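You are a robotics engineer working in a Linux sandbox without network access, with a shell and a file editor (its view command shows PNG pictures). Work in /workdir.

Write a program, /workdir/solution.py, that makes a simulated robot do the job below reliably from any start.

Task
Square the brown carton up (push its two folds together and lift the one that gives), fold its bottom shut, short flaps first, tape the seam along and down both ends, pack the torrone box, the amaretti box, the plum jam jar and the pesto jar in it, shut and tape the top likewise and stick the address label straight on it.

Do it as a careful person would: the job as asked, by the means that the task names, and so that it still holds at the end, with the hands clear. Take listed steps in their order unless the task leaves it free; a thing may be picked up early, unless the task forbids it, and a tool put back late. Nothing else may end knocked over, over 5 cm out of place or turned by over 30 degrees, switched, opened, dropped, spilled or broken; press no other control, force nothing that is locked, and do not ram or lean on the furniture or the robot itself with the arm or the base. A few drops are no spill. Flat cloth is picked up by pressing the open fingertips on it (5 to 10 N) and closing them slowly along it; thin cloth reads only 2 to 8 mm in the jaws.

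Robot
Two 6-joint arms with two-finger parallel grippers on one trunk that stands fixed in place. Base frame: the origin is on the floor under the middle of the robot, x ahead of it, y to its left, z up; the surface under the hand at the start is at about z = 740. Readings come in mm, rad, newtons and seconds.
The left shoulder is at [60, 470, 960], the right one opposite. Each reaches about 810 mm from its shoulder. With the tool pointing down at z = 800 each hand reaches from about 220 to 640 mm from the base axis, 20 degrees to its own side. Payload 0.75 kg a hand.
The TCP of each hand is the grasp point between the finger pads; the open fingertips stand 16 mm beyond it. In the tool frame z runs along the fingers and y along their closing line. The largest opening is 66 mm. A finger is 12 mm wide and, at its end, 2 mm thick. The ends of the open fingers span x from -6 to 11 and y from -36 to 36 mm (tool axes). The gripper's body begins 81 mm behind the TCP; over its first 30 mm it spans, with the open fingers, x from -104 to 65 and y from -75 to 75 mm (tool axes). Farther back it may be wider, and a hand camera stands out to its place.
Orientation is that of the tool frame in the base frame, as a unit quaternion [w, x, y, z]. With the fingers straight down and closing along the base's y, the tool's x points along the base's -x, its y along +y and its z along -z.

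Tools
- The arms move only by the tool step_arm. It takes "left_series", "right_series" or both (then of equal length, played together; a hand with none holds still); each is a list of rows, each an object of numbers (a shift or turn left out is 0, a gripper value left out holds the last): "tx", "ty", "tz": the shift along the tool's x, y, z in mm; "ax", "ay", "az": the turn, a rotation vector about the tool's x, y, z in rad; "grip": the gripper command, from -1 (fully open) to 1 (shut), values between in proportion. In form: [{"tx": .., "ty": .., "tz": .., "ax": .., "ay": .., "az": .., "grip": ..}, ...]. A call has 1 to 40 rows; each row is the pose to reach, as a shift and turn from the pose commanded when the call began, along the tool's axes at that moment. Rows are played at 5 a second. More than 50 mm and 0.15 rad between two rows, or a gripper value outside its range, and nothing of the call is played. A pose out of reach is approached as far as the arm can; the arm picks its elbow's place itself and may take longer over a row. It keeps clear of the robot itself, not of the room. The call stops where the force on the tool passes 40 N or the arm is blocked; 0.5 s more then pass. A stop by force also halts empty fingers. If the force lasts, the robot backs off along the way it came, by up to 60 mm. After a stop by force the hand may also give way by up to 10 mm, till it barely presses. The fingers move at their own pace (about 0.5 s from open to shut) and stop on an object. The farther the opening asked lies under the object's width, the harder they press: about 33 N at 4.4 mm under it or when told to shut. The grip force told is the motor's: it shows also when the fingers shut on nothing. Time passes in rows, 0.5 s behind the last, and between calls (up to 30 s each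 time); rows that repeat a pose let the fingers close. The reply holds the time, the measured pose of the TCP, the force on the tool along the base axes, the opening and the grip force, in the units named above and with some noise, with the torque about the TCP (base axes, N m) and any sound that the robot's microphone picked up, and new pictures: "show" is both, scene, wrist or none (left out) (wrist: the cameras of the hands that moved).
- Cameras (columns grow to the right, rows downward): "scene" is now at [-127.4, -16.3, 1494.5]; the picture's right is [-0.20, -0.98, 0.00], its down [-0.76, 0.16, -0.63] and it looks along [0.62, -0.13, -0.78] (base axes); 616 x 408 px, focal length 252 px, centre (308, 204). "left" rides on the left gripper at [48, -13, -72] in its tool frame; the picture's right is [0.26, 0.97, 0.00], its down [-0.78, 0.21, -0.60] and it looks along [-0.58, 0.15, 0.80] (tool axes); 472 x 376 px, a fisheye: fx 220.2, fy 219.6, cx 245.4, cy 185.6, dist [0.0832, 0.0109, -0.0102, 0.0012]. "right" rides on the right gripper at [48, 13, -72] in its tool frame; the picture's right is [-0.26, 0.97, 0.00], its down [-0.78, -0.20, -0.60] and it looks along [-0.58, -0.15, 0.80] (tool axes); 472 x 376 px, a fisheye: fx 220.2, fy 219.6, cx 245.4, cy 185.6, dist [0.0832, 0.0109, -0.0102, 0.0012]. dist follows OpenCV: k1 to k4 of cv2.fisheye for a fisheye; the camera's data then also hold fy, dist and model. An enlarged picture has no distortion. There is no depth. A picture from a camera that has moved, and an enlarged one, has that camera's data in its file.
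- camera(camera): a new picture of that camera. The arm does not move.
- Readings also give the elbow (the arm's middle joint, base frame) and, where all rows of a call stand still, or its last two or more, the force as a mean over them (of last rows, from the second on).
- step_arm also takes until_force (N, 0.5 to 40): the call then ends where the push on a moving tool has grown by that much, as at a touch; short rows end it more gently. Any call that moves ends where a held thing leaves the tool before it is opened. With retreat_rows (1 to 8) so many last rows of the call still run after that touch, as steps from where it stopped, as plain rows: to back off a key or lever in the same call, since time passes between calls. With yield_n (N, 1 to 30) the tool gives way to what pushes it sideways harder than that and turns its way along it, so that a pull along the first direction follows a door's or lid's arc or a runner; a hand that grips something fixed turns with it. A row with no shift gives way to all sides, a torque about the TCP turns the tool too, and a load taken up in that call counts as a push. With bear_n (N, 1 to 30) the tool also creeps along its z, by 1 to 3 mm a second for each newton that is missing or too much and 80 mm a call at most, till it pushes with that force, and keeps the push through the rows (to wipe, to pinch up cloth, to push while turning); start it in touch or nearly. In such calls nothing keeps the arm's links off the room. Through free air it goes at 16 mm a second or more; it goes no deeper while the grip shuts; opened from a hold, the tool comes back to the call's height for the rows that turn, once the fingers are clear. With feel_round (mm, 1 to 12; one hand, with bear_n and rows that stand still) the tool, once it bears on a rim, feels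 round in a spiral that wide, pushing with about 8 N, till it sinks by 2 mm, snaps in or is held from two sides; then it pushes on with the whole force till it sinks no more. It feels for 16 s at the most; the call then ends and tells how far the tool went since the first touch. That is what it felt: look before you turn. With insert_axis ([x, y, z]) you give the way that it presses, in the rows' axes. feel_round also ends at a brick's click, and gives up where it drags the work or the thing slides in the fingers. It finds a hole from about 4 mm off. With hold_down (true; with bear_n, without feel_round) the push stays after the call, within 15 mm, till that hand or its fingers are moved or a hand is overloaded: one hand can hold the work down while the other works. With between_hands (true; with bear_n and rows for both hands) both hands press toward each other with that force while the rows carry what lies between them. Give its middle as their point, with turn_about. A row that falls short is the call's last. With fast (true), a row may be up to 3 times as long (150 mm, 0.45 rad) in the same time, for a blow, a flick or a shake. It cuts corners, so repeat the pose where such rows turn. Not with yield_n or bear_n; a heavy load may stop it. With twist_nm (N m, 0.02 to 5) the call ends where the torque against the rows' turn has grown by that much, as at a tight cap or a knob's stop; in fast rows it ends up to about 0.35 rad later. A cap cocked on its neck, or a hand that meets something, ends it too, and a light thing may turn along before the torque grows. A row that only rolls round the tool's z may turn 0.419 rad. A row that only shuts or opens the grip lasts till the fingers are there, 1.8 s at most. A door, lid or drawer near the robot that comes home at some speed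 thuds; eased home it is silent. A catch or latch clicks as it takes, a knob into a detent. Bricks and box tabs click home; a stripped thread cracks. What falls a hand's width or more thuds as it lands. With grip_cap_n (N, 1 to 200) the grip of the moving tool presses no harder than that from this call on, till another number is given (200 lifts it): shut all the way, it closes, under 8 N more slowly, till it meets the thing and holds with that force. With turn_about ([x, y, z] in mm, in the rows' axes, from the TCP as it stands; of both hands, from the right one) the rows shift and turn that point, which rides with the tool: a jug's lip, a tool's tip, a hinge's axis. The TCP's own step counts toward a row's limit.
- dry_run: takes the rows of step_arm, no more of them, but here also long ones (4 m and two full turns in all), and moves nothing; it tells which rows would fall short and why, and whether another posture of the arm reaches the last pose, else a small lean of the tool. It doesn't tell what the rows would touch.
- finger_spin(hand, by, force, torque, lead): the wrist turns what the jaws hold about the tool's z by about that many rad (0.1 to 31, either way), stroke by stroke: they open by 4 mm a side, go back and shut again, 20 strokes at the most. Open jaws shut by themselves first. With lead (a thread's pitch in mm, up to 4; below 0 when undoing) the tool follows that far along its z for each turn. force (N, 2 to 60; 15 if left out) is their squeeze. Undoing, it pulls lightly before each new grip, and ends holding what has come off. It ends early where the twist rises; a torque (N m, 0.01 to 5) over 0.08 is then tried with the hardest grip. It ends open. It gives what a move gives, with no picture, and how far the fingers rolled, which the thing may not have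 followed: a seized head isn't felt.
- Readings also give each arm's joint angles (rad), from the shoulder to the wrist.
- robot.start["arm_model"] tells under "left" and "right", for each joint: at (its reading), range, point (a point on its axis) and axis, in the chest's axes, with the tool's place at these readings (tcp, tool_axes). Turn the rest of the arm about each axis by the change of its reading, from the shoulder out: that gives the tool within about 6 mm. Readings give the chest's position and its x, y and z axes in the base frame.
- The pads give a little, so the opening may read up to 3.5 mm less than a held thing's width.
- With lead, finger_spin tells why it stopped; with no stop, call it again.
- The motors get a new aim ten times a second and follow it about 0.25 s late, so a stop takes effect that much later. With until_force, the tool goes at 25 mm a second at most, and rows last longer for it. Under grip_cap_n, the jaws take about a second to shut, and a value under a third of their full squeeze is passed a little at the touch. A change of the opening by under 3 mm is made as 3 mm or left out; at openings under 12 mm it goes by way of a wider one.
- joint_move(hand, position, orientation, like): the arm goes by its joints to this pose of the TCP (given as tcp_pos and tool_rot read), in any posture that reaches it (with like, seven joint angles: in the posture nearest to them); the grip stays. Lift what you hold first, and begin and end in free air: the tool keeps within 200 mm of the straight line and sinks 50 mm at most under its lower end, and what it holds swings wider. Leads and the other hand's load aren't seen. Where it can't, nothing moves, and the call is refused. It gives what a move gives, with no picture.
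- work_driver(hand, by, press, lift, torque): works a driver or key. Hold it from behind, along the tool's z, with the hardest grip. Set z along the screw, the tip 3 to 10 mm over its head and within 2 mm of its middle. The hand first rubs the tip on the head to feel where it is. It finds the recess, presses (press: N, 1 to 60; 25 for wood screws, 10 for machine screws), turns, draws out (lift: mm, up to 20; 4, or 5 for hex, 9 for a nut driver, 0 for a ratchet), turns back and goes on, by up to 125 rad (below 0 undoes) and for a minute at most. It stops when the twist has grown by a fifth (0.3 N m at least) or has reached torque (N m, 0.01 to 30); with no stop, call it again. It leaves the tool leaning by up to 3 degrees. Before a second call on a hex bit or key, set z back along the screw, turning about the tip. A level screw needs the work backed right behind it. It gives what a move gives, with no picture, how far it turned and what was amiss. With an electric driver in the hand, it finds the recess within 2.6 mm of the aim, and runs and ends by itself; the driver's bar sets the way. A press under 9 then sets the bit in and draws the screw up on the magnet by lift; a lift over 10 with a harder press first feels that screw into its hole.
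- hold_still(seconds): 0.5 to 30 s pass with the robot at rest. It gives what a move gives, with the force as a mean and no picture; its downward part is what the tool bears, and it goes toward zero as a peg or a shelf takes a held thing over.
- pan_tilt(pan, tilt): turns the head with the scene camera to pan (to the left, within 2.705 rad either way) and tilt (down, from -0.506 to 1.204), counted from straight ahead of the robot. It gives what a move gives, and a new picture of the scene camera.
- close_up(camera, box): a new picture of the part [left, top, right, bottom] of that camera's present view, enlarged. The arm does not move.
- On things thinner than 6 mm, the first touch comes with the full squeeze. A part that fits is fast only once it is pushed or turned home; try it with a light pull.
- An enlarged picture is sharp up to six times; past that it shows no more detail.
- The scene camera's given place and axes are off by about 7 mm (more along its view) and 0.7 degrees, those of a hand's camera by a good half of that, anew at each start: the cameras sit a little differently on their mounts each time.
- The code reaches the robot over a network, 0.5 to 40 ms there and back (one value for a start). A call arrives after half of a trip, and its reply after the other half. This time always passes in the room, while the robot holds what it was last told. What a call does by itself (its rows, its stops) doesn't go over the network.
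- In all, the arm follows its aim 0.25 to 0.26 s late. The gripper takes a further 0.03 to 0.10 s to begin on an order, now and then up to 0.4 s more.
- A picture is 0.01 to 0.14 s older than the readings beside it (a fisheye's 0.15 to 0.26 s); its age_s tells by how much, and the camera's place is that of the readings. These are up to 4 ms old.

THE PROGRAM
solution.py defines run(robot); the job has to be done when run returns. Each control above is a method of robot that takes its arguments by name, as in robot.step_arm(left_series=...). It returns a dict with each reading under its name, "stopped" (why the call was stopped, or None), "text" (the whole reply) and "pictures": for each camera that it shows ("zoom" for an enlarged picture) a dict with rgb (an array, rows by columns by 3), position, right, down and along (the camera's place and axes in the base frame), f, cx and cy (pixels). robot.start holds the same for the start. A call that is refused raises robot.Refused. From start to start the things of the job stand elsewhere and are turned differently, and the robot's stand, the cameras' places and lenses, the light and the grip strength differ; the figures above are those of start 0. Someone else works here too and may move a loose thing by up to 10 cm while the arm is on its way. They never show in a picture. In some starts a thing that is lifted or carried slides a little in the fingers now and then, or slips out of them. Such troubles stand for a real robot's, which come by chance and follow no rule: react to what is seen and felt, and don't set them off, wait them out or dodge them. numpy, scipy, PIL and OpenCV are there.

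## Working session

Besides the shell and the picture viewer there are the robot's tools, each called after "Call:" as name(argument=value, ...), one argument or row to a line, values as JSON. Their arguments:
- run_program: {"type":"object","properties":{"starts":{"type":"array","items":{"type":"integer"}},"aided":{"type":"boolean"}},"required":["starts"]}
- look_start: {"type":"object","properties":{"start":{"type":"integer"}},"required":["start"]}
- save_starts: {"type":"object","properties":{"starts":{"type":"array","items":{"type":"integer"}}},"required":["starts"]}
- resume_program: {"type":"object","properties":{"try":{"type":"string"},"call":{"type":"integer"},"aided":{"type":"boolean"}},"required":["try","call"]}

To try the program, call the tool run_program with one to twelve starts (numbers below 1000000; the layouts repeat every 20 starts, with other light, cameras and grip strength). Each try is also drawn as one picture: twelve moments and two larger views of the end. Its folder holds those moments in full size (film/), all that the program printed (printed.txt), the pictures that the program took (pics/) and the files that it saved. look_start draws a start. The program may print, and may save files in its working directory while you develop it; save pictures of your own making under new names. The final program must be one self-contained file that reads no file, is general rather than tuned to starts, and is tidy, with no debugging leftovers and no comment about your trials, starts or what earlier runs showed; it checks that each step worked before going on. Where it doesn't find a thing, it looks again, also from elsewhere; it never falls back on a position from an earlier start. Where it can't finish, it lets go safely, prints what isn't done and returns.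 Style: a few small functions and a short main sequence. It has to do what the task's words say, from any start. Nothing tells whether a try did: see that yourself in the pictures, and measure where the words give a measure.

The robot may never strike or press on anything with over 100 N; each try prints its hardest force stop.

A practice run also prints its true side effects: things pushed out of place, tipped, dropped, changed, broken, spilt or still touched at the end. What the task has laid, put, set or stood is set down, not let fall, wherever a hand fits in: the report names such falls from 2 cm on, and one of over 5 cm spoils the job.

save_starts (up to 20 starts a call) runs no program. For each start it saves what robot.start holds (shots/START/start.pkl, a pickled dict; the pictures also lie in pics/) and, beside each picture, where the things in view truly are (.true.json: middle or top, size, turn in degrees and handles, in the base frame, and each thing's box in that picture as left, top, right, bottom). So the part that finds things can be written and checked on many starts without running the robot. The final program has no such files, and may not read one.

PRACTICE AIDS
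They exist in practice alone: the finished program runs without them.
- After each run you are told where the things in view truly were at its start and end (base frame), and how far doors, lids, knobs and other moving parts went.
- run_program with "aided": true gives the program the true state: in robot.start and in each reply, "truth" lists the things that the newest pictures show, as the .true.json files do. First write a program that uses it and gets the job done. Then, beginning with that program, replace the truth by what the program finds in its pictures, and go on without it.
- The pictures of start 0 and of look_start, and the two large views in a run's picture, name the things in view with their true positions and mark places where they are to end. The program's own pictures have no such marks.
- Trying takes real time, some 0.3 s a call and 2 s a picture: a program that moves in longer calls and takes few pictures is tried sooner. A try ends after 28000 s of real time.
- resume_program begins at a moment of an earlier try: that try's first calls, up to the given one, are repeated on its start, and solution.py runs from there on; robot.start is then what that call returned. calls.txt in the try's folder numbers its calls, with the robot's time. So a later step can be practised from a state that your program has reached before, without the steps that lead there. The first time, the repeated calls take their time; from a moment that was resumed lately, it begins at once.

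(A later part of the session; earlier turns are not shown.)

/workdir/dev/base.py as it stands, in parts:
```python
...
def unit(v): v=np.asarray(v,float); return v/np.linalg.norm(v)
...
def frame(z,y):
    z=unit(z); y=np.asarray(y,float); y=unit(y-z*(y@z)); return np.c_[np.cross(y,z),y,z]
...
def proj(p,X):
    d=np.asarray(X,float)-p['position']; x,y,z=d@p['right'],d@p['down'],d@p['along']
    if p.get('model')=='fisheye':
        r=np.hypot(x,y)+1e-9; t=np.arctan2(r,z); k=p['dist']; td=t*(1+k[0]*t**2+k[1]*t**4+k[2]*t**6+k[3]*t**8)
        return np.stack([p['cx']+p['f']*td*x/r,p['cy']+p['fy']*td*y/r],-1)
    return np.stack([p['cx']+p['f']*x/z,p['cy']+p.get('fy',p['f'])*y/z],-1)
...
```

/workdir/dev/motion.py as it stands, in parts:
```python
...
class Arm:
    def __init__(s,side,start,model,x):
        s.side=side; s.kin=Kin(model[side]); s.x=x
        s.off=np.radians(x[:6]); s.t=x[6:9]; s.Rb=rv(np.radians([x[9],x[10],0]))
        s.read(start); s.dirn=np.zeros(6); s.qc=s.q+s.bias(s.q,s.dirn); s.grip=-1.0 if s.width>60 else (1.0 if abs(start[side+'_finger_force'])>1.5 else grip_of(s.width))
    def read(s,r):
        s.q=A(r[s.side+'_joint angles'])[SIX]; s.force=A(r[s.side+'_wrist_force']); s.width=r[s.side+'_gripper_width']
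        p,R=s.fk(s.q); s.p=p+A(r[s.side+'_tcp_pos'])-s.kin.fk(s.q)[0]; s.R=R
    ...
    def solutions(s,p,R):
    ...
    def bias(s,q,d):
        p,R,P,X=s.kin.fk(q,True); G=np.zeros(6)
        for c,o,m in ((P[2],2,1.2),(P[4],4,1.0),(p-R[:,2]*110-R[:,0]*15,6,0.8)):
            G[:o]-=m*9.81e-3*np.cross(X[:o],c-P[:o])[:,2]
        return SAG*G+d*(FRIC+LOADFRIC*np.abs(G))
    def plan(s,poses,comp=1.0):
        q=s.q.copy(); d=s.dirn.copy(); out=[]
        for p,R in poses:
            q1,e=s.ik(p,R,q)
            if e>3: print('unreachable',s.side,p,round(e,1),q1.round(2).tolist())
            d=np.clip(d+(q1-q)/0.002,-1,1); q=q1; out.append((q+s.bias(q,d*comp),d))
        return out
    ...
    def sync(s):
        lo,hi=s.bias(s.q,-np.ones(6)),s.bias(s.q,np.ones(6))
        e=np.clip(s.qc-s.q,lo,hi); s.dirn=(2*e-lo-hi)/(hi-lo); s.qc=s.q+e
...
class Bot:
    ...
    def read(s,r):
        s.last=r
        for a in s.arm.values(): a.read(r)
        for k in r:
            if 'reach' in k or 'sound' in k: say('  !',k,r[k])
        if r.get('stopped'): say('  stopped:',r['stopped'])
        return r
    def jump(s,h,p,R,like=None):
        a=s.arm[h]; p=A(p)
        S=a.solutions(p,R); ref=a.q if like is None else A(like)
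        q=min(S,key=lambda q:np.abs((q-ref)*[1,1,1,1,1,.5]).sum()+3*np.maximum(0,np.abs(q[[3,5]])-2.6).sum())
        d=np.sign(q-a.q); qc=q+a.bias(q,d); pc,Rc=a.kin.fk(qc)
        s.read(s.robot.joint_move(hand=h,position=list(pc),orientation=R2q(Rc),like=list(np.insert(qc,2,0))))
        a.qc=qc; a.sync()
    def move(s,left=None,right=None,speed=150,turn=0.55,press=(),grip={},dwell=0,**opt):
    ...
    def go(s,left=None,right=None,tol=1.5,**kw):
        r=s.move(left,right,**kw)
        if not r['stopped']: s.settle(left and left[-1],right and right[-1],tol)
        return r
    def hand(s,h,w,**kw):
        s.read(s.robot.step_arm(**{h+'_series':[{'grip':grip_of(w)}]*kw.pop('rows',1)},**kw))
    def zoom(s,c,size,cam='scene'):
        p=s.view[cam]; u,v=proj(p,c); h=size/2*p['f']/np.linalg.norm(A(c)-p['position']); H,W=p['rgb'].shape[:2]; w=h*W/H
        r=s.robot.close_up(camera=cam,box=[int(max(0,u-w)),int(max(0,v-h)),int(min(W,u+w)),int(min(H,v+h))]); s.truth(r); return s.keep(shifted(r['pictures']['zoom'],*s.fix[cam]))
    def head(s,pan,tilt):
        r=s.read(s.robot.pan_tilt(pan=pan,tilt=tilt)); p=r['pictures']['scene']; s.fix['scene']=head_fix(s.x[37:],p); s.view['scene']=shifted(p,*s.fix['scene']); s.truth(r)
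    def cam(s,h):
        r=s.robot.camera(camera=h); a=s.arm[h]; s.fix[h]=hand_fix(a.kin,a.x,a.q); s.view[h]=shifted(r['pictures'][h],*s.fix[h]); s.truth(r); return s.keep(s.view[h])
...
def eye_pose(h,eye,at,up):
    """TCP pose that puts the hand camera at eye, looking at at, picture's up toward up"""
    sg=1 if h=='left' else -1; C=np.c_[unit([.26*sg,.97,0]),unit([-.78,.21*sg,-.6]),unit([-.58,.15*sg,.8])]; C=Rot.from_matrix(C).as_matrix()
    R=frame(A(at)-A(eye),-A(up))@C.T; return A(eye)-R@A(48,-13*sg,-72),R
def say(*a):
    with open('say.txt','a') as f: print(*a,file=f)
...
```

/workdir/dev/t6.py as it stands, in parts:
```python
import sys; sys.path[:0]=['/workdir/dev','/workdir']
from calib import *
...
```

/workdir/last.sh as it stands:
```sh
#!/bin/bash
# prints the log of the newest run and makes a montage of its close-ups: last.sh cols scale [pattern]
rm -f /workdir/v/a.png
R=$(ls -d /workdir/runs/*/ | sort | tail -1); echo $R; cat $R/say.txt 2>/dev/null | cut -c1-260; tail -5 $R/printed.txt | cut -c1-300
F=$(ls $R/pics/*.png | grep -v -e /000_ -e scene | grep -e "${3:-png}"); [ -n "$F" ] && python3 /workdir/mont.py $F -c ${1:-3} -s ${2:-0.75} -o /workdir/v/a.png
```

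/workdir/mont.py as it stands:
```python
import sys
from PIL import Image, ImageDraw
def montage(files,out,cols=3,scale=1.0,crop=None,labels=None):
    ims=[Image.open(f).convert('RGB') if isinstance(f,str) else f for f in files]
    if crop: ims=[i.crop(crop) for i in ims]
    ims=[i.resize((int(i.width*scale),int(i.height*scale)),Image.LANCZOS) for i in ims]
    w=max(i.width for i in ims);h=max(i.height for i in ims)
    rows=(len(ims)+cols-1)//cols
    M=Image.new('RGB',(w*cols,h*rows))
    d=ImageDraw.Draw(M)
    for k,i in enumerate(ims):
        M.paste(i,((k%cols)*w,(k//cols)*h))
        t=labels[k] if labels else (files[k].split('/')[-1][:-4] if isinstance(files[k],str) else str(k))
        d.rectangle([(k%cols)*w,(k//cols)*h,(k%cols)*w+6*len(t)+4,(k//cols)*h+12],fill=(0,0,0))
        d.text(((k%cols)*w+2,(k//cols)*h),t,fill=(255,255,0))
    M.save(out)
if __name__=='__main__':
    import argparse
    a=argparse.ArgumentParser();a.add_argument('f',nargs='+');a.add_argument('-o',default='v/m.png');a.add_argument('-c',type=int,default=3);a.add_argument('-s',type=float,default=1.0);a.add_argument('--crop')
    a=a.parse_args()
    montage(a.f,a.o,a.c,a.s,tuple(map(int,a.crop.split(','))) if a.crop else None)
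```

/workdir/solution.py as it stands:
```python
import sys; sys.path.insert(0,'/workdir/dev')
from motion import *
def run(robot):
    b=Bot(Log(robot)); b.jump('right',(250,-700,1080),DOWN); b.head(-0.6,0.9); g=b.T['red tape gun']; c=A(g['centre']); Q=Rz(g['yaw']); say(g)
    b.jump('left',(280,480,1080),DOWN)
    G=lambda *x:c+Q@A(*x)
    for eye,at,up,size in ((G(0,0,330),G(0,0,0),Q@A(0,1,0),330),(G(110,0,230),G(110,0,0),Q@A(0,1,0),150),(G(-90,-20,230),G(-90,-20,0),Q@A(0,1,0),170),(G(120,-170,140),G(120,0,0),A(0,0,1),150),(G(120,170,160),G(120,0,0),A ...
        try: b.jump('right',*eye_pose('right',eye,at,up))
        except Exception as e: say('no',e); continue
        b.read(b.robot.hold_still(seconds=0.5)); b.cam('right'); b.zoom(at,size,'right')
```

Call:
run_program(
  starts=[14],
  aided=true,
)

```text
start 14: the program crashed; ended at 5 s after 2 calls; force stops 0; side effects: none; picture: runs/017_start14/film.png
truly, at the start (base frame, mm): brown carton middle [395.0, -20.0, 742.0], turned -90.0 degrees; torrone box middle [360.0, 195.0, 755.0], turned -89.0 degrees; brown carton inside top [345.0, -20.0, 823.0], turned -90.0 degrees; amaretti box middle [443.0, 190.0, 758.0], turned -89.0 degrees; plum jam jar middle [271.0, 140.0, 770.0], turned -75.0 degrees; pesto jar middle [370.0, 320.0, 770.0], turned 120.0 degrees; address label middle [555.0, 190.0, 815.0], turned -90.0 degrees; brown carton left bottom flap middle [303.0, 15.0, 748.0], turned to 0.0 degrees (shut 90.0, open 0.0); brown carton front bottom flap middle [299.0, -20.0, 742.0], turned to 0.0 degrees (shut 90.0, open 0.0); brown carton back bottom flap middle [299.0, -180.0, 751.0], turned to 0.0 degrees (shut 90.0, open 0.0); brown carton left wall middle [395.0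, 15.0, 748.0], turned to 2.0 degrees (shut 90.0, open 0.0); brown carton back wall middle [395.0, -180.0, 751.0], turned to 178.0 degrees (shut 90.0, open 0.0); brown carton left top flap middle [487.0, 15.0, 748.0], turned to 0.0 degrees (shut 90.0, open 0.0); brown carton front top flap middle [491.0, -20.0, 742.0], turned to 0.0 degrees (shut 90.0, open 0.0); label feeder middle [581.0, 190.0, 777.0], turned -90.0 degrees; brown carton back top flap middle [491.0, -180.0, 751.0], turned to 0.0 degrees (shut 90.0, open 0.0)
truly, at the end (base frame, mm): brown carton middle [395.0, -20.0, 742.0], turned -90.0 degrees; torrone box middle [360.0, 195.0, 755.0], turned -89.0 degrees; brown carton inside top [345.0, -20.0, 823.0], turned -90.0 degrees; amaretti box middle [443.0, 190.0, 758.0], turned -89.0 degrees; plum jam jar middle [271.0, 140.0, 770.0], turned -75.0 degrees; pesto jar middle [370.0, 320.0, 770.0], turned 120.0 degrees; address label middle [555.0, 190.0, 815.0], turned -90.0 degrees; label feeder middle [581.0, 190.0, 777.0], turned -90.0 degrees; brown carton left wall middle [395.0, 15.0, 748.0], turned to 2.0 degrees (shut 90.0, open 0.0); brown carton left bottom flap middle [303.0, 15.0, 748.0], turned to 0.0 degrees (shut 90.0, open 0.0); brown carton left top flap middle [487.0, 15.0, 748.0], turned to 0.0 degrees (shut 90.0, open 0.0)
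truly, parts that move: brown carton left bottom flap turns from 90 (shut) to 0 (open) degrees: 0 at the start, 0 to 0 on the way, 0 at the end; brown carton front bottom flap turns from 90 (shut) to 0 (open) degrees: 0 at the start, 0 to 0 on the way, 0 at the end; brown carton back bottom flap turns from 90 (shut) to 0 (open) degrees: 0 at the start, 0 to 0 on the way, 0 at the end; brown carton left wall turns from 90 (shut) to 0 (open) degrees: 2 at the start, 2 to 2 on the way, 2 at the end; brown carton back wall turns from 90 (shut) to 0 (open) degrees: 178 at the start, 178 to 178 on the way, 178 at the end; brown carton left top flap turns from 90 (shut) to 0 (open) degrees: 0 at the start, 0 to 0 on the way, 0 at the end; brown carton front top flap turns from 90 (shut) to 0 (open) degrees: 0 at the start, 0 to 0 on the way, 0 at the end; brown carton back top flap turns from 90 (shut) to 0 (open) degrees: 0 at the start, 0 to 0 on the way, 0 at the end
Traceback (most recent call last):
  File "solution.py", line 4, in run
    b=Bot(Log(robot)); b.jump('right',(250,-700,1080),DOWN); b.head(-0.6,0.9); g=b.T['red tape gun']; c=A(g['centre']); Q=Rz(g['yaw']); say(g)
                                                                                 ~~~^^^^^^^^^^^^^^^^
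KeyError: 'red tape gun'
```

```bash
cd /workdir && ./last.sh 3 1 zoom
```

```text
/workdir/runs/017_start14/
  File "solution.py", line 4, in run
    b=Bot(Log(robot)); b.jump('right',(250,-700,1080),DOWN); b.head(-0.6,0.9); g=b.T['red tape gun']; c=A(g['centre']); Q=Rz(g['yaw']); say(g)
                                                                                 ~~~^^^^^^^^^^^^^^^^
KeyError: 'red tape gun'
```

View /workdir/v/a.png

```text
The path /workdir/v/a.png does not exist. Please provide a valid path.
```

```bash
cd /workdir && sed -i "s/g=b.T\['red tape gun'\];/g={'centre':[419,-396,769],'yaw':10};/" solution.py
```

```text
(no output)
```

Call:
run_program(
  starts=[14],
  aided=true,
)

```text
start 14: the program ran to its end; ended at 18 s after 19 calls; force stops 0; side effects: none; picture: runs/018_start14/film.png
truly, at the start (base frame, mm): brown carton middle [395.0, -20.0, 742.0], turned -90.0 degrees; torrone box middle [360.0, 195.0, 755.0], turned -89.0 degrees; brown carton inside top [345.0, -20.0, 823.0], turned -90.0 degrees; amaretti box middle [443.0, 190.0, 758.0], turned -89.0 degrees; plum jam jar middle [271.0, 140.0, 770.0], turned -75.0 degrees; pesto jar middle [370.0, 320.0, 770.0], turned 120.0 degrees; address label middle [555.0, 190.0, 815.0], turned -90.0 degrees; brown carton left bottom flap middle [303.0, 15.0, 748.0], turned to 0.0 degrees (shut 90.0, open 0.0); brown carton front bottom flap middle [299.0, -20.0, 742.0], turned to 0.0 degrees (shut 90.0, open 0.0); brown carton back bottom flap middle [299.0, -180.0, 751.0], turned to 0.0 degrees (shut 90.0, open 0.0); brown carton left wall middle [395.0, 15.0, 748.0], turned to 2.0 degrees (shut 90.0, open 0.0); brown carton back wall middle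 [395.0, -180.0, 751.0], turned to 178.0 degrees (shut 90.0, open 0.0); brown carton left top flap middle [487.0, 15.0, 748.0], turned to 0.0 degrees (shut 90.0, open 0.0); brown carton front top flap middle [491.0, -20.0, 742.0], turned to 0.0 degrees (shut 90.0, open 0.0); label feeder middle [581.0, 190.0, 777.0], turned -90.0 degrees; brown carton back top flap middle [491.0, -180.0, 751.0], turned to 0.0 degrees (shut 90.0, open 0.0)
truly, at the end (base frame, mm): brown carton middle [395.0, -20.0, 742.0], turned -90.0 degrees; torrone box middle [360.0, 195.0, 755.0], turned -89.0 degrees; brown carton inside top [345.0, -20.0, 823.0], turned -90.0 degrees; amaretti box middle [443.0, 190.0, 758.0], turned -89.0 degrees; plum jam jar middle [271.0, 140.0, 770.0], turned -75.0 degrees; pesto jar middle [370.0, 320.0, 770.0], turned 120.0 degrees; address label middle [555.0, 190.0, 815.0], turned -90.0 degrees; red tape gun middle [419.0, -396.0, 769.0], turned 10.0 degrees; brown carton right wall middle [395.0, -215.0, 745.0], turned to 2.0 degrees (shut 90.0, open 0.0); brown carton right bottom flap middle [303.0, -215.0, 745.0], turned to -0.0 degrees (shut 90.0, open 0.0); brown carton back wall middle [395.0, -180.0, 751.0], turned to 178.0 degrees (shut 90.0, open 0.0); brown carton back top flap middle [491.0, -180.0, 751.0], turned to 0.0 degrees (shut 90.0, open 0.0); brown carton back bottom flap middle [299.0, -180.0, 751.0], turned to 0.0 degrees (shut 90.0, open 0.0)
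truly, parts that move: brown carton left bottom flap turns from 90 (shut) to 0 (open) degrees: 0 at the start, 0 to 0 on the way, 0 at the end; brown carton front bottom flap turns from 90 (shut) to 0 (open) degrees: 0 at the start, 0 to 0 on the way, 0 at the end; brown carton back bottom flap turns from 90 (shut) to 0 (open) degrees: 0 at the start, 0 to 0 on the way, 0 at the end; brown carton left wall turns from 90 (shut) to 0 (open) degrees: 2 at the start, 2 to 2 on the way, 2 at the end; brown carton back wall turns from 90 (shut) to 0 (open) degrees: 178 at the start, 178 to 178 on the way, 178 at the end; brown carton left top flap turns from 90 (shut) to 0 (open) degrees: 0 at the start, 0 to 0 on the way, 0 at the end; brown carton front top flap turns from 90 (shut) to 0 (open) degrees: 0 at the start, 0 to 0 on the way, 0 at the end; brown carton back top flap turns from 90 (shut) to 0 (open) degrees: 0 at the start, 0 to 0 on the way, 0 at the end
```

```bash
cd /workdir && ./last.sh 3 1 zoom
```

```text
/workdir/runs/018_start14/
{'centre': [419, -396, 769], 'yaw': 10}
no min() iterable argument is empty
no min() iterable argument is empty
```

View /workdir/v/a.png

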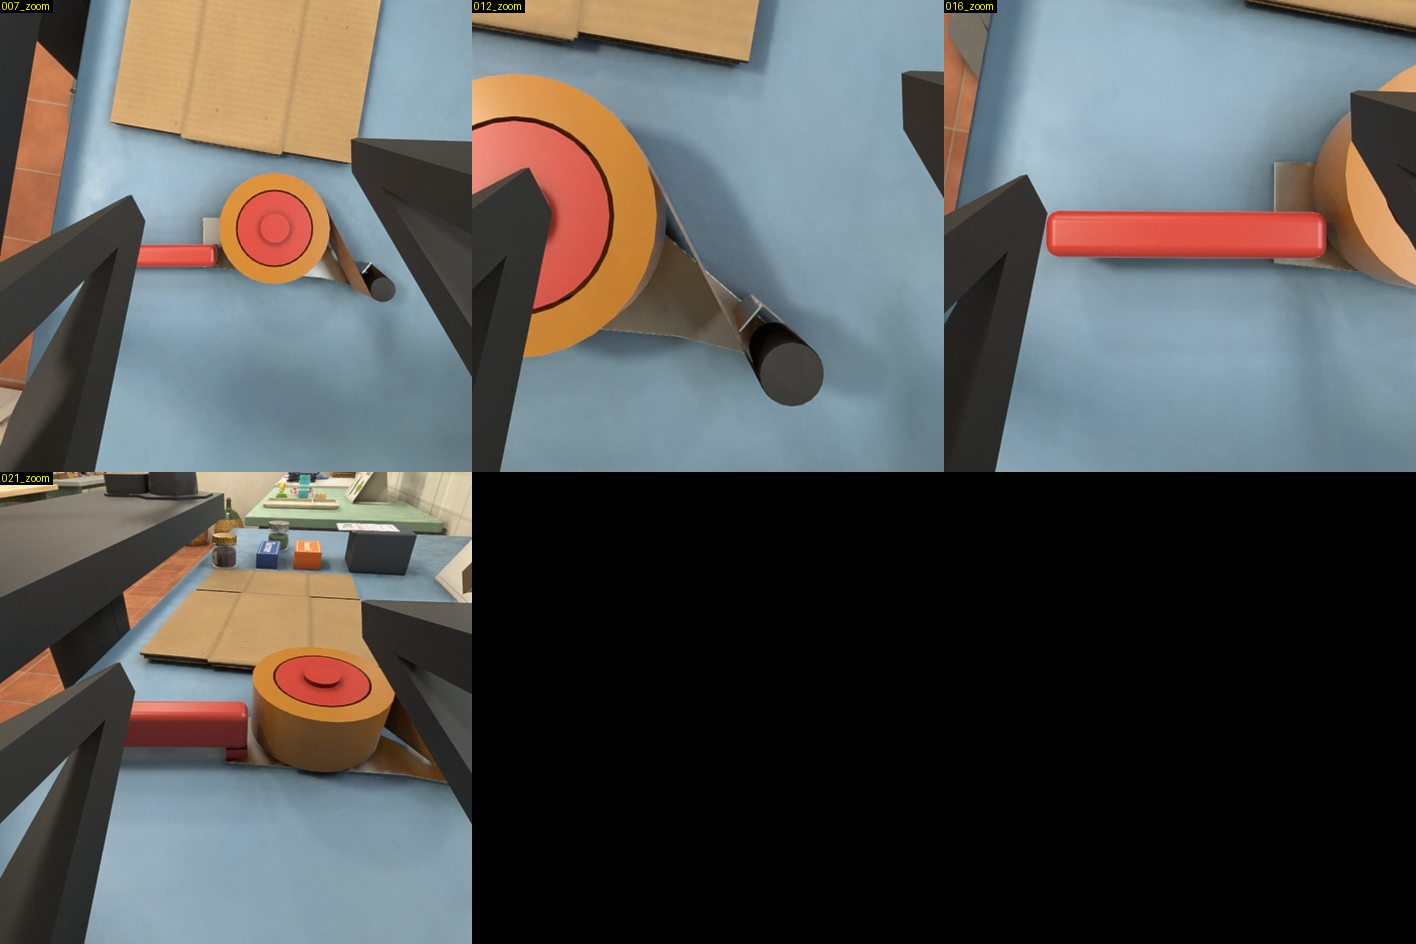

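```bash
cd /workdir && cat > dev/t7.py <<'E'
import sys; sys.path[:0]=['/workdir/dev','/workdir']
from motion import *
from mont import montage
from PIL import Image
c=A(419,-396,0); Q=Rz(10)
def orth(p,x0,x1,y0,y1,z,s):
    xs=np.arange(x0,x1,1/s); ys=np.arange(y1,y0,-1/s); X=np.stack([*np.meshgrid(xs,ys),np.full((len(ys),len(xs)),z)],-1)@Q.T+c
    uv=proj(p,X).astype(np.float32); im=cv2.remap(p['rgb'],uv[...,0]-.5,uv[...,1]-.5,cv2.INTER_CUBIC)
    g=10 if s>4 else 20
    for x in range(x0,x1,g): cv2.line(im,(int((x-x0)*s),0),(int((x-x0)*s),8),(255,255,255)); cv2.putText(im,str(x),(int((x-x0)*s),18),0,.33,(255,255,255))
    for y in range(y1,y0,-g): cv2.line(im,(0,int((y1-y)*s)),(8,int((y1-y)*s)),(255,255,255)); cv2.putText(im,str(y),(10,int((y1-y)*s)+4),0,.33,(255,255,255))
    for x in range(x0,x1,g):
        for y in range(y1,y0,-g): im[int((y1-y)*s),int((x-x0)*s)]=255
    return Image.fromarray(im)
P=[pickle.load(open(f'runs/018_start14/p{i:03d}.pkl','rb')) for i in range(1,9)]
montage([orth(P[1],-160,180,-80,80,793,2),orth(P[5],-160,180,-80,80,787,2),orth(P[3],80,180,-80,0,793,6),orth(P[3],80,180,-80,0,743,6)],'v/a.png',2,1,None)
for p in P[1::2]: print(Q.T@(p['position']-c))
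E
python3 dev/t7.py
```

```text
[  -1.1   -2.1 1093. ]
[108.6  -2.7 992.6]
[-91.4 -21.6 993.7]
[ -32.2 -217.4  933.9]
```

View /workdir/v/a.png

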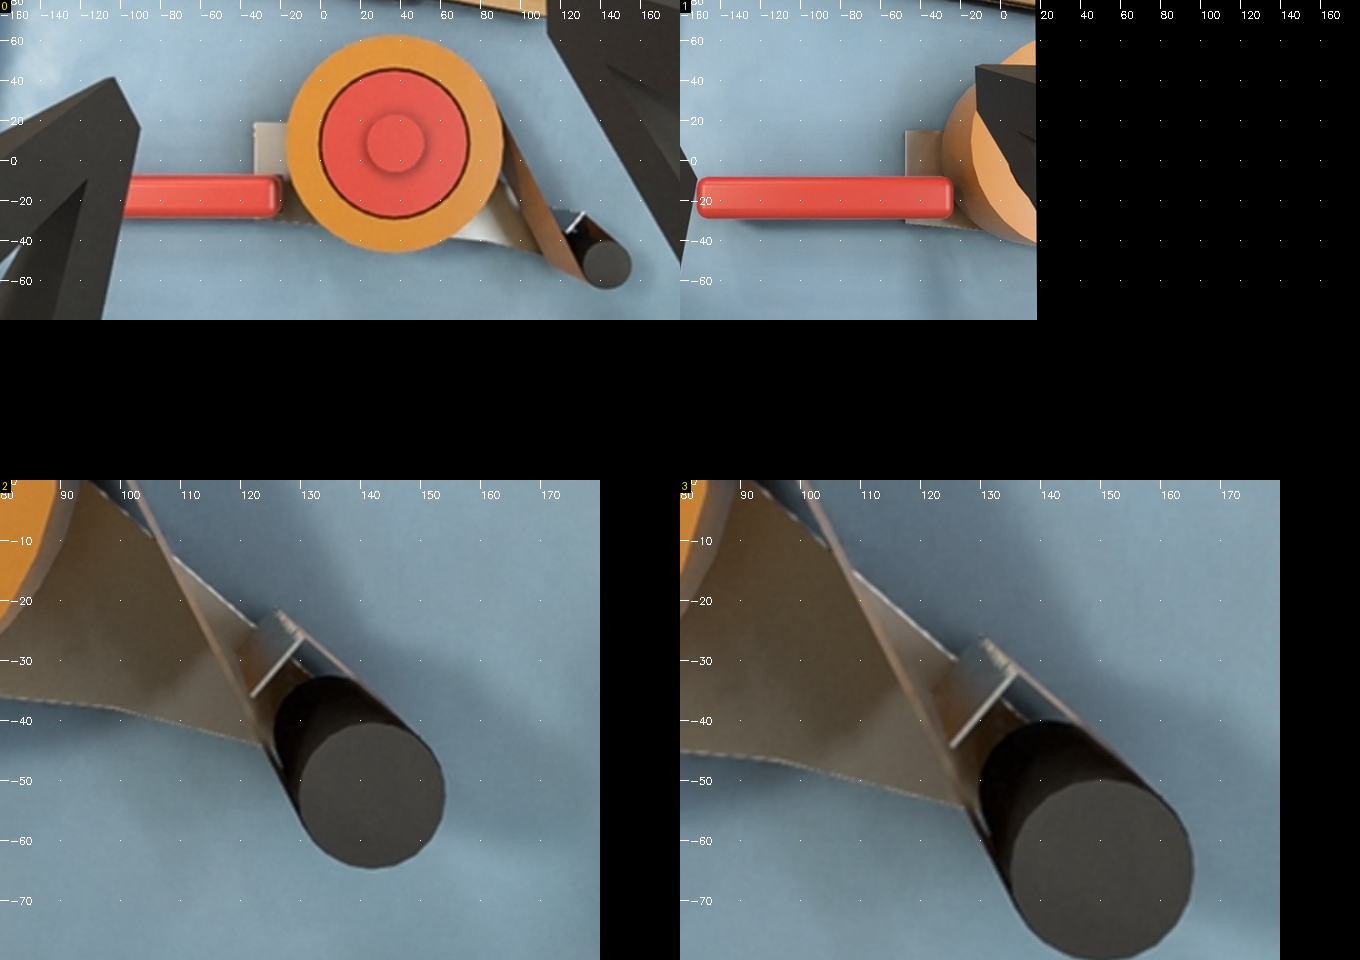

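```bash
cd /workdir
cat > solution.py <<'E'
import sys; sys.path.insert(0,'/workdir/dev')
from motion import *
def run(robot):
    b=Bot(Log(robot)); Q=Rz(10); o=A(419,-396,769)+Q@A(142,-51,0)
    b.jump('left',(280,480,1080),DOWN); 
    Rg=frame([0,0,-1],[0,1,0]); pg=A(-183,33.5,0)   # tool in gun frame
    tool=lambda o,Q:(o+Q@pg,Q@Rg)
    b.jump('right',*tool(o+[0,0,120],Q)); b.hand('right',45); b.head(-0.6,0.9)
    def look(t,c=None):
        b.read(b.robot.hold_still(seconds=1)); b.zoom(b.R.p if c is None else c,520); b.cam('right'); g=b.T.get('red tape gun'); Qe=b.R.R@Rg.T; oe=b.R.p-Qe@pg
        say(t,g if 'red tape gun' in b.fresh else '-','expect',oe+Qe@A(-142,51,0),'F',b.R.force,b.last['right_wrist_torque'],b.R.width,b.last['right_finger_force'])
    b.go(right=[tool(o+[0,0,40],Q)]); b.go(right=[tool(o,Q)],speed=60); look('at')
    b.hand('right',0,rows=5); look('shut')
    b.move(right=[tool(o+[0,0,20],Q)],speed=40); look('20')
    b.move(right=[tool(o+[0,0,120],Q)],speed=60); look('120')
E
```

```text
(no output)
```

Call:
run_program(
  starts=[14],
  aided=true,
)

```text
start 14: the program ran to its end; ended at 21 s after 22 calls; force stops 0; side effects: gift gun is still touched; picture: runs/019_start14/film.png
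truly, at the start (base frame, mm): brown carton middle [395.0, -20.0, 742.0], turned -90.0 degrees; torrone box middle [360.0, 195.0, 755.0], turned -89.0 degrees; brown carton inside top [345.0, -20.0, 823.0], turned -90.0 degrees; amaretti box middle [443.0, 190.0, 758.0], turned -89.0 degrees; plum jam jar middle [271.0, 140.0, 770.0], turned -75.0 degrees; pesto jar middle [370.0, 320.0, 770.0], turned 120.0 degrees; address label middle [555.0, 190.0, 815.0], turned -90.0 degrees; brown carton left bottom flap middle [303.0, 15.0, 748.0], turned to 0.0 degrees (shut 90.0, open 0.0); brown carton front bottom flap middle [299.0, -20.0, 742.0], turned to 0.0 degrees (shut 90.0, open 0.0); brown carton back bottom flap middle [299.0, -180.0, 751.0], turned to 0.0 degrees (shut 90.0, open 0.0); brown carton left wall middle [395.0, 15.0, 748.0], turned to 2.0 degrees (shut 90.0, open 0.0); brown carton back wall middle [395.0, -180.0, 751.0], turned to 178.0 degrees (shut 90.0, open 0.0); brown carton left top flap middle [487.0, 15.0, 748.0], turned to 0.0 degrees (shut 90.0, open 0.0); brown carton front top flap middle [491.0, -20.0, 742.0], turned to 0.0 degrees (shut 90.0, open 0.0); label feeder middle [581.0, 190.0, 777.0], turned -90.0 degrees; brown carton back top flap middle [491.0, -180.0, 751.0], turned to 0.0 degrees (shut 90.0, open 0.0)
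truly, at the end (base frame, mm): brown carton middle [395.0, -20.0, 742.0], turned -90.0 degrees; torrone box middle [360.0, 195.0, 755.0], turned -89.0 degrees; brown carton inside top [345.0, -20.0, 823.0], turned -90.0 degrees; amaretti box middle [443.0, 190.0, 758.0], turned -89.0 degrees; plum jam jar middle [271.0, 140.0, 770.0], turned -75.0 degrees; pesto jar middle [370.0, 320.0, 770.0], turned 120.0 degrees; address label middle [555.0, 190.0, 815.0], turned -90.0 degrees; red tape gun middle [416.0, -395.0, 858.0], turned 10.0 degrees; brown carton right wall middle [395.0, -215.0, 745.0], turned to 2.0 degrees (shut 90.0, open 0.0); brown carton right bottom flap middle [303.0, -215.0, 745.0], turned to -0.0 degrees (shut 90.0, open 0.0); brown carton back wall middle [395.0, -180.0, 751.0], turned to 178.0 degrees (shut 90.0, open 0.0); brown carton back bottom flap middle [299.0, -180.0, 751.0], turned to 0.0 degrees (shut 90.0, open 0.0); brown carton back top flap middle [491.0, -180.0, 751.0], turned to 0.0 degrees (shut 90.0, open 0.0); brown carton front bottom flap middle [299.0, -20.0, 742.0], turned to 0.0 degrees (shut 90.0, open 0.0); brown carton front top flap middle [491.0, -20.0, 742.0], turned to 0.0 degrees (shut 90.0, open 0.0)
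truly, parts that move: brown carton left bottom flap turns from 90 (shut) to 0 (open) degrees: 0 at the start, 0 to 0 on the way, 0 at the end; brown carton front bottom flap turns from 90 (shut) to 0 (open) degrees: 0 at the start, 0 to 0 on the way, 0 at the end; brown carton back bottom flap turns from 90 (shut) to 0 (open) degrees: 0 at the start, 0 to 0 on the way, 0 at the end; brown carton left wall turns from 90 (shut) to 0 (open) degrees: 2 at the start, 2 to 2 on the way, 2 at the end; brown carton back wall turns from 90 (shut) to 0 (open) degrees: 178 at the start, 178 to 178 on the way, 178 at the end; brown carton left top flap turns from 90 (shut) to 0 (open) degrees: 0 at the start, 0 to 0 on the way, 0 at the end; brown carton front top flap turns from 90 (shut) to 0 (open) degrees: 0 at the start, 0 to 0 on the way, 0 at the end; brown carton back top flap turns from 90 (shut) to 0 (open) degrees: 0 at the start, 0 to 0 on the way, 0 at the end
```

```bash
cd /workdir && ./last.sh 4 0.6
```

```text
/workdir/runs/019_start14/
at {'name': 'red tape gun', 'centre': [419.0, -396.0, 769.0], 'size': [307.0, 125.0, 58.0], 'yaw': 10.0, 'tilt': 0, 'foot_top_z': [740.0, 798.0], 'handles': [[330.0, -429.0, 769.0]]} expect [ 418.8 -396.4  768.2] F [ 2.9 -0.2 -2.1] [0.07, -0.07, 0.03] 45.0 0.0
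shut {'name': 'red tape gun', 'centre': [419.0, -396.0, 769.0], 'size': [307.0, 125.0, 58.0], 'yaw': 10.0, 'tilt': 0, 'foot_top_z': [740.0, 798.0], 'handles': [[330.0, -429.0, 769.0]]} expect [ 418.6 -396.4  768.3] F [3.8 0.3 1. ] [0.0, 0.19, 0.0] 21.9 26.4
20 {'name': 'red tape gun', 'centre': [415.0, -397.0, 782.0], 'size': [307.0, 125.0, 58.0], 'yaw': 10.0, 'tilt': 5, 'foot_top_z': [739.0, 826.0], 'handles': [[327.0, -430.0, 791.0]]} expect [ 414.3 -397.2  784.6] F [ 0.  -0.1 -7.7] [-0.14, 0.1, 0.03] 21.9 26.0
120 {'name': 'red tape gun', 'centre': [416.0, -395.0, 858.0], 'size': [307.0, 125.0, 58.0], 'yaw': 10.0, 'tilt': 40, 'foot_top_z': [737.0, 978.0], 'handles': [[349.0, -425.0, 918.0]]} expect [ 417.5 -395.8  888. ] F [ 1.2 -0.4 -7.8] [-0.06, 0.28, 0.02] 21.8 2
```

View /workdir/v/a.png

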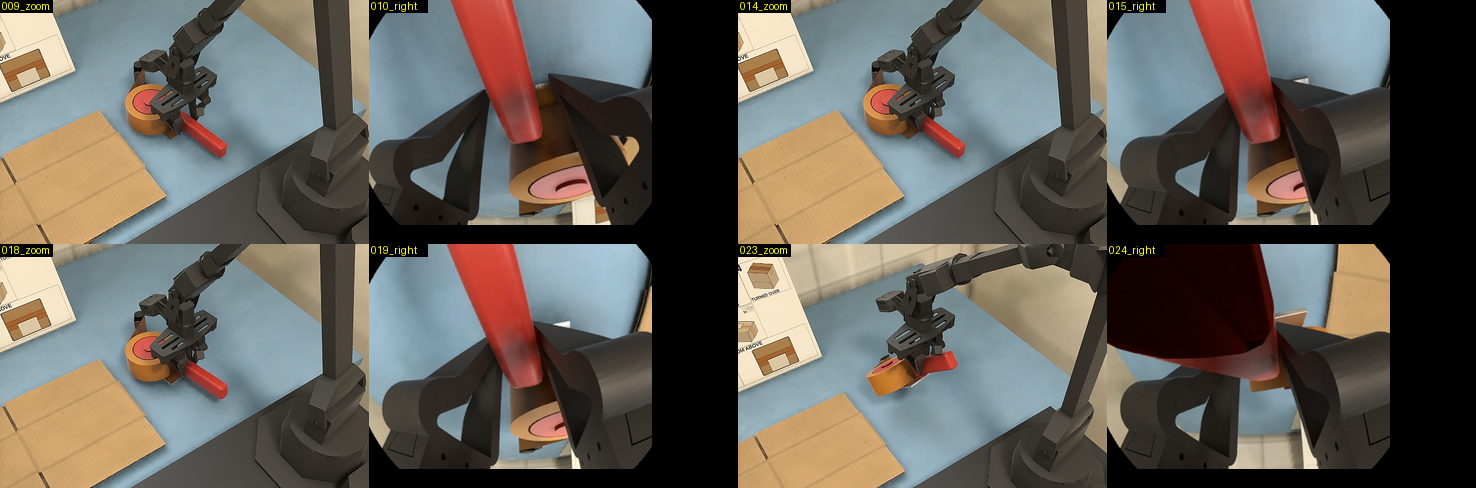

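```bash
cd /workdir && cat >> dev/motion.py <<'E'
def upright(d,lean):
    """gun axes for travel along d with the handle leaning ahead by lean degrees"""
    d=unit(d); z=A(0,0,1); c,s=np.cos(np.radians(lean)),np.sin(np.radians(lean)); X=-(c*z+s*d); Y=-(c*d-s*z); return np.c_[X,Y,np.cross(X,Y)]
def gun_tool(o,Q,psi,at=(-182,33.5,-2)):
    R=Q@Ry(-psi)@frame([0,0,-1],[0,-1,0]); return A(o)+Q@A(at)-R@A(3,0,12),R
E
cat > solution.py <<'E'
import sys; sys.path.insert(0,'/workdir/dev')
from motion import *
def run(robot):
    b=Bot(Log(robot)); Q=Rz(10); o=A(419,-396,769)+Q@A(142,-51,0)
    b.jump('left',(280,480,1080),DOWN); b.head(-0.4,0.85)
    p,R=gun_tool(o,Q,0); R=Rz(-7)@R
    say([q.round(2).tolist() for q in b.R.solutions(p,R)],[q.round(2).tolist() for q in b.R.solutions(p,Rz(14)@R)])
    b.jump('right',p+[0,0,120],R); b.hand('right',45)
    def look(t,c=None):
        b.read(b.robot.hold_still(seconds=1)); b.zoom(b.R.p-[0,0,60] if c is None else c,480); b.cam('right'); g=b.T.get('red tape gun')
        say(t,[g[k] for k in ('centre','yaw','tilt','handles')] if g else '-','tcp',b.R.p,'F',b.R.force,b.last['right_wrist_torque'],b.R.width,b.R.q.round(2).tolist())
    b.go(right=[(p+[0,0,40],R)]); b.go(right=[(p,R)],speed=60)
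    b.hand('right',0,rows=5); look('shut')
    b.move(right=[(p+Q@A(182*(1-np.cos(t)),0,182*np.sin(t)),R) for t in np.radians([10,20,30,40,50])],speed=60); look('50')
    b.move(right=[(b.R.p+[-20,0,110],R)],speed=60); look('up')
    p=b.R.p
    b.move(right=[(p+[-40,60,0],Rz(70)@R),(p+[-60,140,0],Rz(140)@R)]); look('yawed')
E
```

```text
(no output)
```

Call:
run_program(
  starts=[14],
  aided=true,
)

```text
start 14: the program ran to its end; ended at 26 s after 22 calls; force stops 0; side effects: gift gun is still touched; picture: runs/020_start14/film.png
truly, at the start (base frame, mm): brown carton middle [395.0, -20.0, 742.0], turned -90.0 degrees; torrone box middle [360.0, 195.0, 755.0], turned -89.0 degrees; brown carton inside top [345.0, -20.0, 823.0], turned -90.0 degrees; amaretti box middle [443.0, 190.0, 758.0], turned -89.0 degrees; plum jam jar middle [271.0, 140.0, 770.0], turned -75.0 degrees; pesto jar middle [370.0, 320.0, 770.0], turned 120.0 degrees; address label middle [555.0, 190.0, 815.0], turned -90.0 degrees; brown carton left bottom flap middle [303.0, 15.0, 748.0], turned to 0.0 degrees (shut 90.0, open 0.0); brown carton front bottom flap middle [299.0, -20.0, 742.0], turned to 0.0 degrees (shut 90.0, open 0.0); brown carton back bottom flap middle [299.0, -180.0, 751.0], turned to 0.0 degrees (shut 90.0, open 0.0); brown carton left wall middle [395.0, 15.0, 748.0], turned to 2.0 degrees (shut 90.0, open 0.0); brown carton back wall middle [395.0, -180.0, 751.0], turned to 178.0 degrees (shut 90.0, open 0.0); brown carton left top flap middle [487.0, 15.0, 748.0], turned to 0.0 degrees (shut 90.0, open 0.0); brown carton front top flap middle [491.0, -20.0, 742.0], turned to 0.0 degrees (shut 90.0, open 0.0); label feeder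 middle [581.0, 190.0, 777.0], turned -90.0 degrees; brown carton back top flap middle [491.0, -180.0, 751.0], turned to 0.0 degrees (shut 90.0, open 0.0)
truly, at the end (base frame, mm): brown carton middle [395.0, -20.0, 742.0], turned -90.0 degrees; torrone box middle [360.0, 195.0, 755.0], turned -89.0 degrees; brown carton inside top [345.0, -20.0, 823.0], turned -90.0 degrees; amaretti box middle [443.0, 190.0, 758.0], turned -89.0 degrees; plum jam jar middle [271.0, 140.0, 770.0], turned -75.0 degrees; pesto jar middle [370.0, 320.0, 770.0], turned 120.0 degrees; address label middle [555.0, 190.0, 815.0], turned -90.0 degrees; red tape gun middle [457.0, -392.0, 992.0], turned 3.0 degrees; brown carton back wall middle [395.0, -180.0, 751.0], turned to 178.0 degrees (shut 90.0, open 0.0); brown carton back top flap middle [491.0, -180.0, 751.0], turned to 0.0 degrees (shut 90.0, open 0.0); brown carton back bottom flap middle [299.0, -180.0, 751.0], turned to 0.0 degrees (shut 90.0, open 0.0)
truly, parts that move: brown carton left bottom flap turns from 90 (shut) to 0 (open) degrees: 0 at the start, 0 to 0 on the way, 0 at the end; brown carton front bottom flap turns from 90 (shut) to 0 (open) degrees: 0 at the start, 0 to 0 on the way, 0 at the end; brown carton back bottom flap turns from 90 (shut) to 0 (open) degrees: 0 at the start, 0 to 0 on the way, 0 at the end; brown carton left wall turns from 90 (shut) to 0 (open) degrees: 2 at the start, 2 to 2 on the way, 2 at the end; brown carton back wall turns from 90 (shut) to 0 (open) degrees: 178 at the start, 178 to 178 on the way, 178 at the end; brown carton left top flap turns from 90 (shut) to 0 (open) degrees: 0 at the start, 0 to 0 on the way, 0 at the end; brown carton front top flap turns from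 90 (shut) to 0 (open) degrees: 0 at the start, 0 to 0 on the way, 0 at the end; brown carton back top flap turns from 90 (shut) to 0 (open) degrees: 0 at the start, 0 to 0 on the way, 0 at the end
unreachable right [ 417.4 -408.7 1019.7] 14.8 [0.17, 0.05, 1.65, 0.0, 1.49, -3.07]
unreachable right [ 414.1 -403.7 1019.7] 32.2 [0.18, 0.04, 1.66, 0.0, 1.48, -3.07]
unreachable right [ 410.8 -398.7 1019.7] 49.6 [0.2, 0.03, 1.67, 0.0, 1.48, -3.07]
unreachable right [ 407.4 -393.7 1019.7] 66.9 [0.21, 0.02, 1.68, 0.0, 1.48, -3.07]
unreachable right [ 404.1 -388.7 1019.7] 84.2 [0.23, 0.02, 1.69, 0.0, 1.48, -3.07]
unreachable right [ 400.8 -383.7 1019.7] 101.4 [0.24, 0.01, 1.7, 0.0, 1.47, -3.07]
unreachable right [ 397.4 -378.7 1019.7] 118.7 [0.26, 0.0, 1.71, 0.0, 1.47, -3.07]
unreachable right [ 394.1 -373.7 1019.7] 135.9 [0.28, -0.01, 1.71, 0.0, 1.47, -3.07]
unreachable right [ 390.8 -368.7 1019.7] 153.1 [0.29, -0.01, 1.72, 0.0, 1.47, -3.07]
unreachable right [ 387.4 -363.7 1019.7] 170.3 [0.31, -0.02, 1.73, 0.0, 1.46, -3.07]
unreachable right [ 384.1 -358.7 1019.7] 187.4 [0.33, -0.02, 1.74, 0.0, 1.46, -3.07]
unreachable right [ 380.8 -353.7 1019.7] 204.5 [0.34, -0.03, 1.74, 0.0, 1.46, -3.07]
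unreachable right [ 379.1 -347.  1019.7] 221.0 [0.36, -0.03, 1.74, 0.0, 1.46, -3.07]
unreachable right [ 377.4 -340.3 1019.7] 237.5 [0.38, -0.02, 1.74, 0.0, 1.46, -3.07]
unreachable right [ 375.8 -333.7 1019.7] 254.0 [0.4, -0.02, 1.73, 0.0, 1.46, -3.07]
unreachable right [ 374.1 -327.  1019.7] 270.5 [0.42, -0.02, 1.73, 0.0, 1.46, -3.07]
unreachable right [ 372.4 -320.3 1019.7] 287.0 [0.44, -0.01, 1.72, 0.0, 1.46, -3.07]
unreachable right [ 370.8 -313.7 1019.7] 303.6 [0.46, -0.01, 1.72, 0.0, 1.46, -3.07]
unreachable right [ 369.1 -307.  1019.7] 320.2 [0.48, -0.0, 1.71, 0.0, 1.47, -3.07]
unreachable right [ 367.4 -300.3 1019.7] 336.8 [0.5, 0.0, 1.71, 0.0, 1.47, -3.07]
unreachable right [ 365.8 -293.7 1019.7] 353.5 [0.51, 0.01, 1.7, 0.0, 1.47, -3.07]
unreachable right [ 364.1 -287.  1019.7] 370.2 [0.53, 0.01, 1.69, 0.0, 1.47, -3.07]
unreachable right [ 362.4 -280.3 1019.7] 386.9 [0.55, 0.02, 1.68, 0.0, 1.47, -3.07]
unreachable right [ 360.8 -273.7 1019.7] 403.7 [0.57, 0.03, 1.67, 0.0, 1.47, -3.07]
```

```bash
cd /workdir && ./last.sh 4 0.6
```

```text
/workdir/runs/020_start14/
[[0.15, 0.34, 2.18, 0.0, 0.65, -3.07]] [[0.15, 0.34, 2.18, 0.0, 0.65, 2.97]]
shut [[419.0, -400.0, 769.0], 5.0, 0, [[328.0, -425.0, 769.0]]] tcp [ 379.6 -421.2  777.3] F [2.8 1.5 5.9] [-0.08, 0.12, 0.12] 21.9 [0.16, 0.35, 2.18, -0.01, 0.65, -3.06]
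50 [[476.0, -391.0, 883.0], 2.0, 32, [[397.0, -411.0, 932.0]]] tcp [ 439.5 -410.6  912.1] F [-6.7 -0.6 -4.4] [-0.14, 0.15, 0.02] 21.8 [0.15, 0.22, 1.79, 0.0, 1.18, -3.06]
up [[457.0, -394.0, 990.0], 3.0, 32, [[379.0, -414.0, 1040.0]]] tcp [ 420.8 -413.7 1019.7] F [ 0.1 -0.1 -7.5] [-0.1, 0.14, -0.03] 21.8 [0.15, 0.06, 1.64, 0.0, 1.49, -3.06]
  ! right hand out of reach, approached as far as the arm can row 1 (row 1: joint 6 at its end (1 is at the shoulder); short by 4.0 mm and 0.035 rad)
yawed [[457.0, -392.0, 992.0], 3.0, 32, [[379.0, -413.0, 1041.0]]] tcp [ 420.6 -412.  1021.1] F [ 4.3 -0.4 -6. ] [-0.06, 0.17, 0.04] 21.8 [0.16, 0.05, 1.64, 0.0, 1.49, -3.06]
unreachable right [ 367.4 -300.3 1019.7] 336.8 [0.5, 0.0, 1.71, 0.0, 1.47, -3.07]
unreachable right [ 365.8 -293.7 1019.7] 353.5 [0.51, 0.01, 1.7, 0.0, 1.47, -3.07]
unreachable right [ 364.1 -287.  1019.7] 370.2 [0.53, 0.01, 1.69, 0.0, 1.47, -3.07]
unreachable right [ 362.4 -280.3 1019.7] 386.9 [0.55, 0.02, 1.68, 0.0, 1.47, -3.07]
unreachable right [ 360.8 -273.7 1019.7] 403.7 [0.57, 0.03, 1.67, 0.0, 1.47, -3.07]
```

View /workdir/v/a.png

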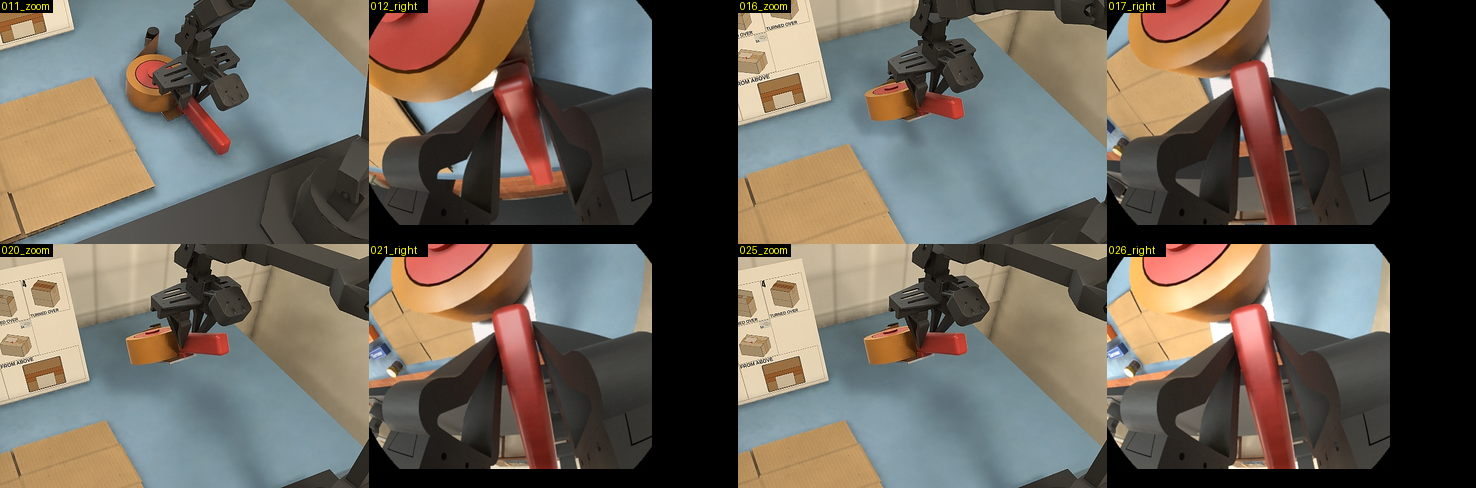

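```bash
cd /workdir && python3 - <<'E'
s=open('dev/motion.py').read()
s=s.replace("for c,o,m in ((P[2],2,1.2),(P[4],4,1.0),(p-R[:,2]*110-R[:,0]*15,6,0.8)):","for c,o,m in ((P[2],2,1.2),(P[4],4,1.0),(p-R[:,2]*110-R[:,0]*15,6,0.8),(p+R@s.load[1],6,s.load[0])):")
s=s.replace("s.side=side; s.kin","s.load=(0,np.zeros(3)); s.side=side; s.kin")
s=s.replace("if e>3: print('unreachable',s.side,p,round(e,1),q1.round(2).tolist())","if e>3: raise RuntimeError(f'unreachable {s.side} {p} {e:.1f} {q1.round(2).tolist()}')")
s+='''
def gun_truth(g,ytool):
    """gun origin and axes from the truth's two points and the closing axis"""
    c,h=A(g['centre']),A(g['handles'][0]); Q=frame(c-h,-A(ytool))@frame(A(93.4,17,0),[0,1,0]).T; return c+Q@A(142,-51,0),Q
'''
open('dev/motion.py','w').write(s)
E
cat runs/020_start14/calls.txt | tail -9
cat > solution.py <<'E'
import sys; sys.path.insert(0,'/workdir/dev')
from motion import *
def run(robot):
    b=Bot(Log(robot)); b.head(-0.4,0.85); a=b.R
    o,Q=gun_truth(b.T['red tape gun'],a.R[:,1]); og,Qg=a.R.T@(o-a.p),a.R.T@Q; a.load=(0.3,og+Qg@A(-120,45,0)); a.sync(); say(og,Qg.round(2).tolist())
    tool=lambda o,Q:(A(o)-Q@Qg.T@og,Q@Qg.T)
    def look(t,c=None,size=170):
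        b.read(b.robot.hold_still(seconds=.5)); o=a.p+a.R@og; b.cam('left'); g=b.T.get('red tape gun'); b.zoom(o+[0,-20,15],size,'left')
        say(t,'true',gun_truth(g,a.R[:,1])[0] if g else '-','o',o,'F',a.force,b.last['right_wrist_torque'],a.q.round(2).tolist())
    p,R=a.p,a.R; d=A(0,1,0)
    b.move(right=[(p+[0,0,20],Rz(-60)@R),(p+[0,40,20],Rz(-120)@R),tool((395,-220,830),upright(d,20))])
    b.jump('left',*eye_pose('left',(560,-40,900),(395,-170,760),(0,0,1)))
    b.head(-0.3,0.85)
    G=lambda y,z,l:tool((395,y,z),upright(d,l))
    b.go(right=[G(-220,785,20)]); look('over')
    b.move(right=[G(-220,755,20)],speed=20,press=('right',)); look('press')
    b.move(right=[G(-170,755,20)],speed=40,press=('right',)); look('50')
    b.move(right=[G(-120,755,20)],speed=40,press=('right',)); look('100')
    b.move(right=[G(-90,800,20)],speed=40,press=('right',)); look('lifted')
    b.move(right=[G(-70,830,-10)],speed=40,press=('right',)); look('-10')
    b.move(right=[G(-60,830,-40)],speed=40,press=('right',)); look('-40')
    b.move(right=[G(-50,830,-60)],speed=40,press=('right',)); look('-60')
E
```

```text
14 19.0 s camera
15 21.6 s step_arm
16 23.1 s hold_still
17 23.1 s close_up
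18 23.1 s camera
19 24.1 s step_arm
20 25.6 s hold_still
21 25.6 s close_up
22 25.6 s camera
```

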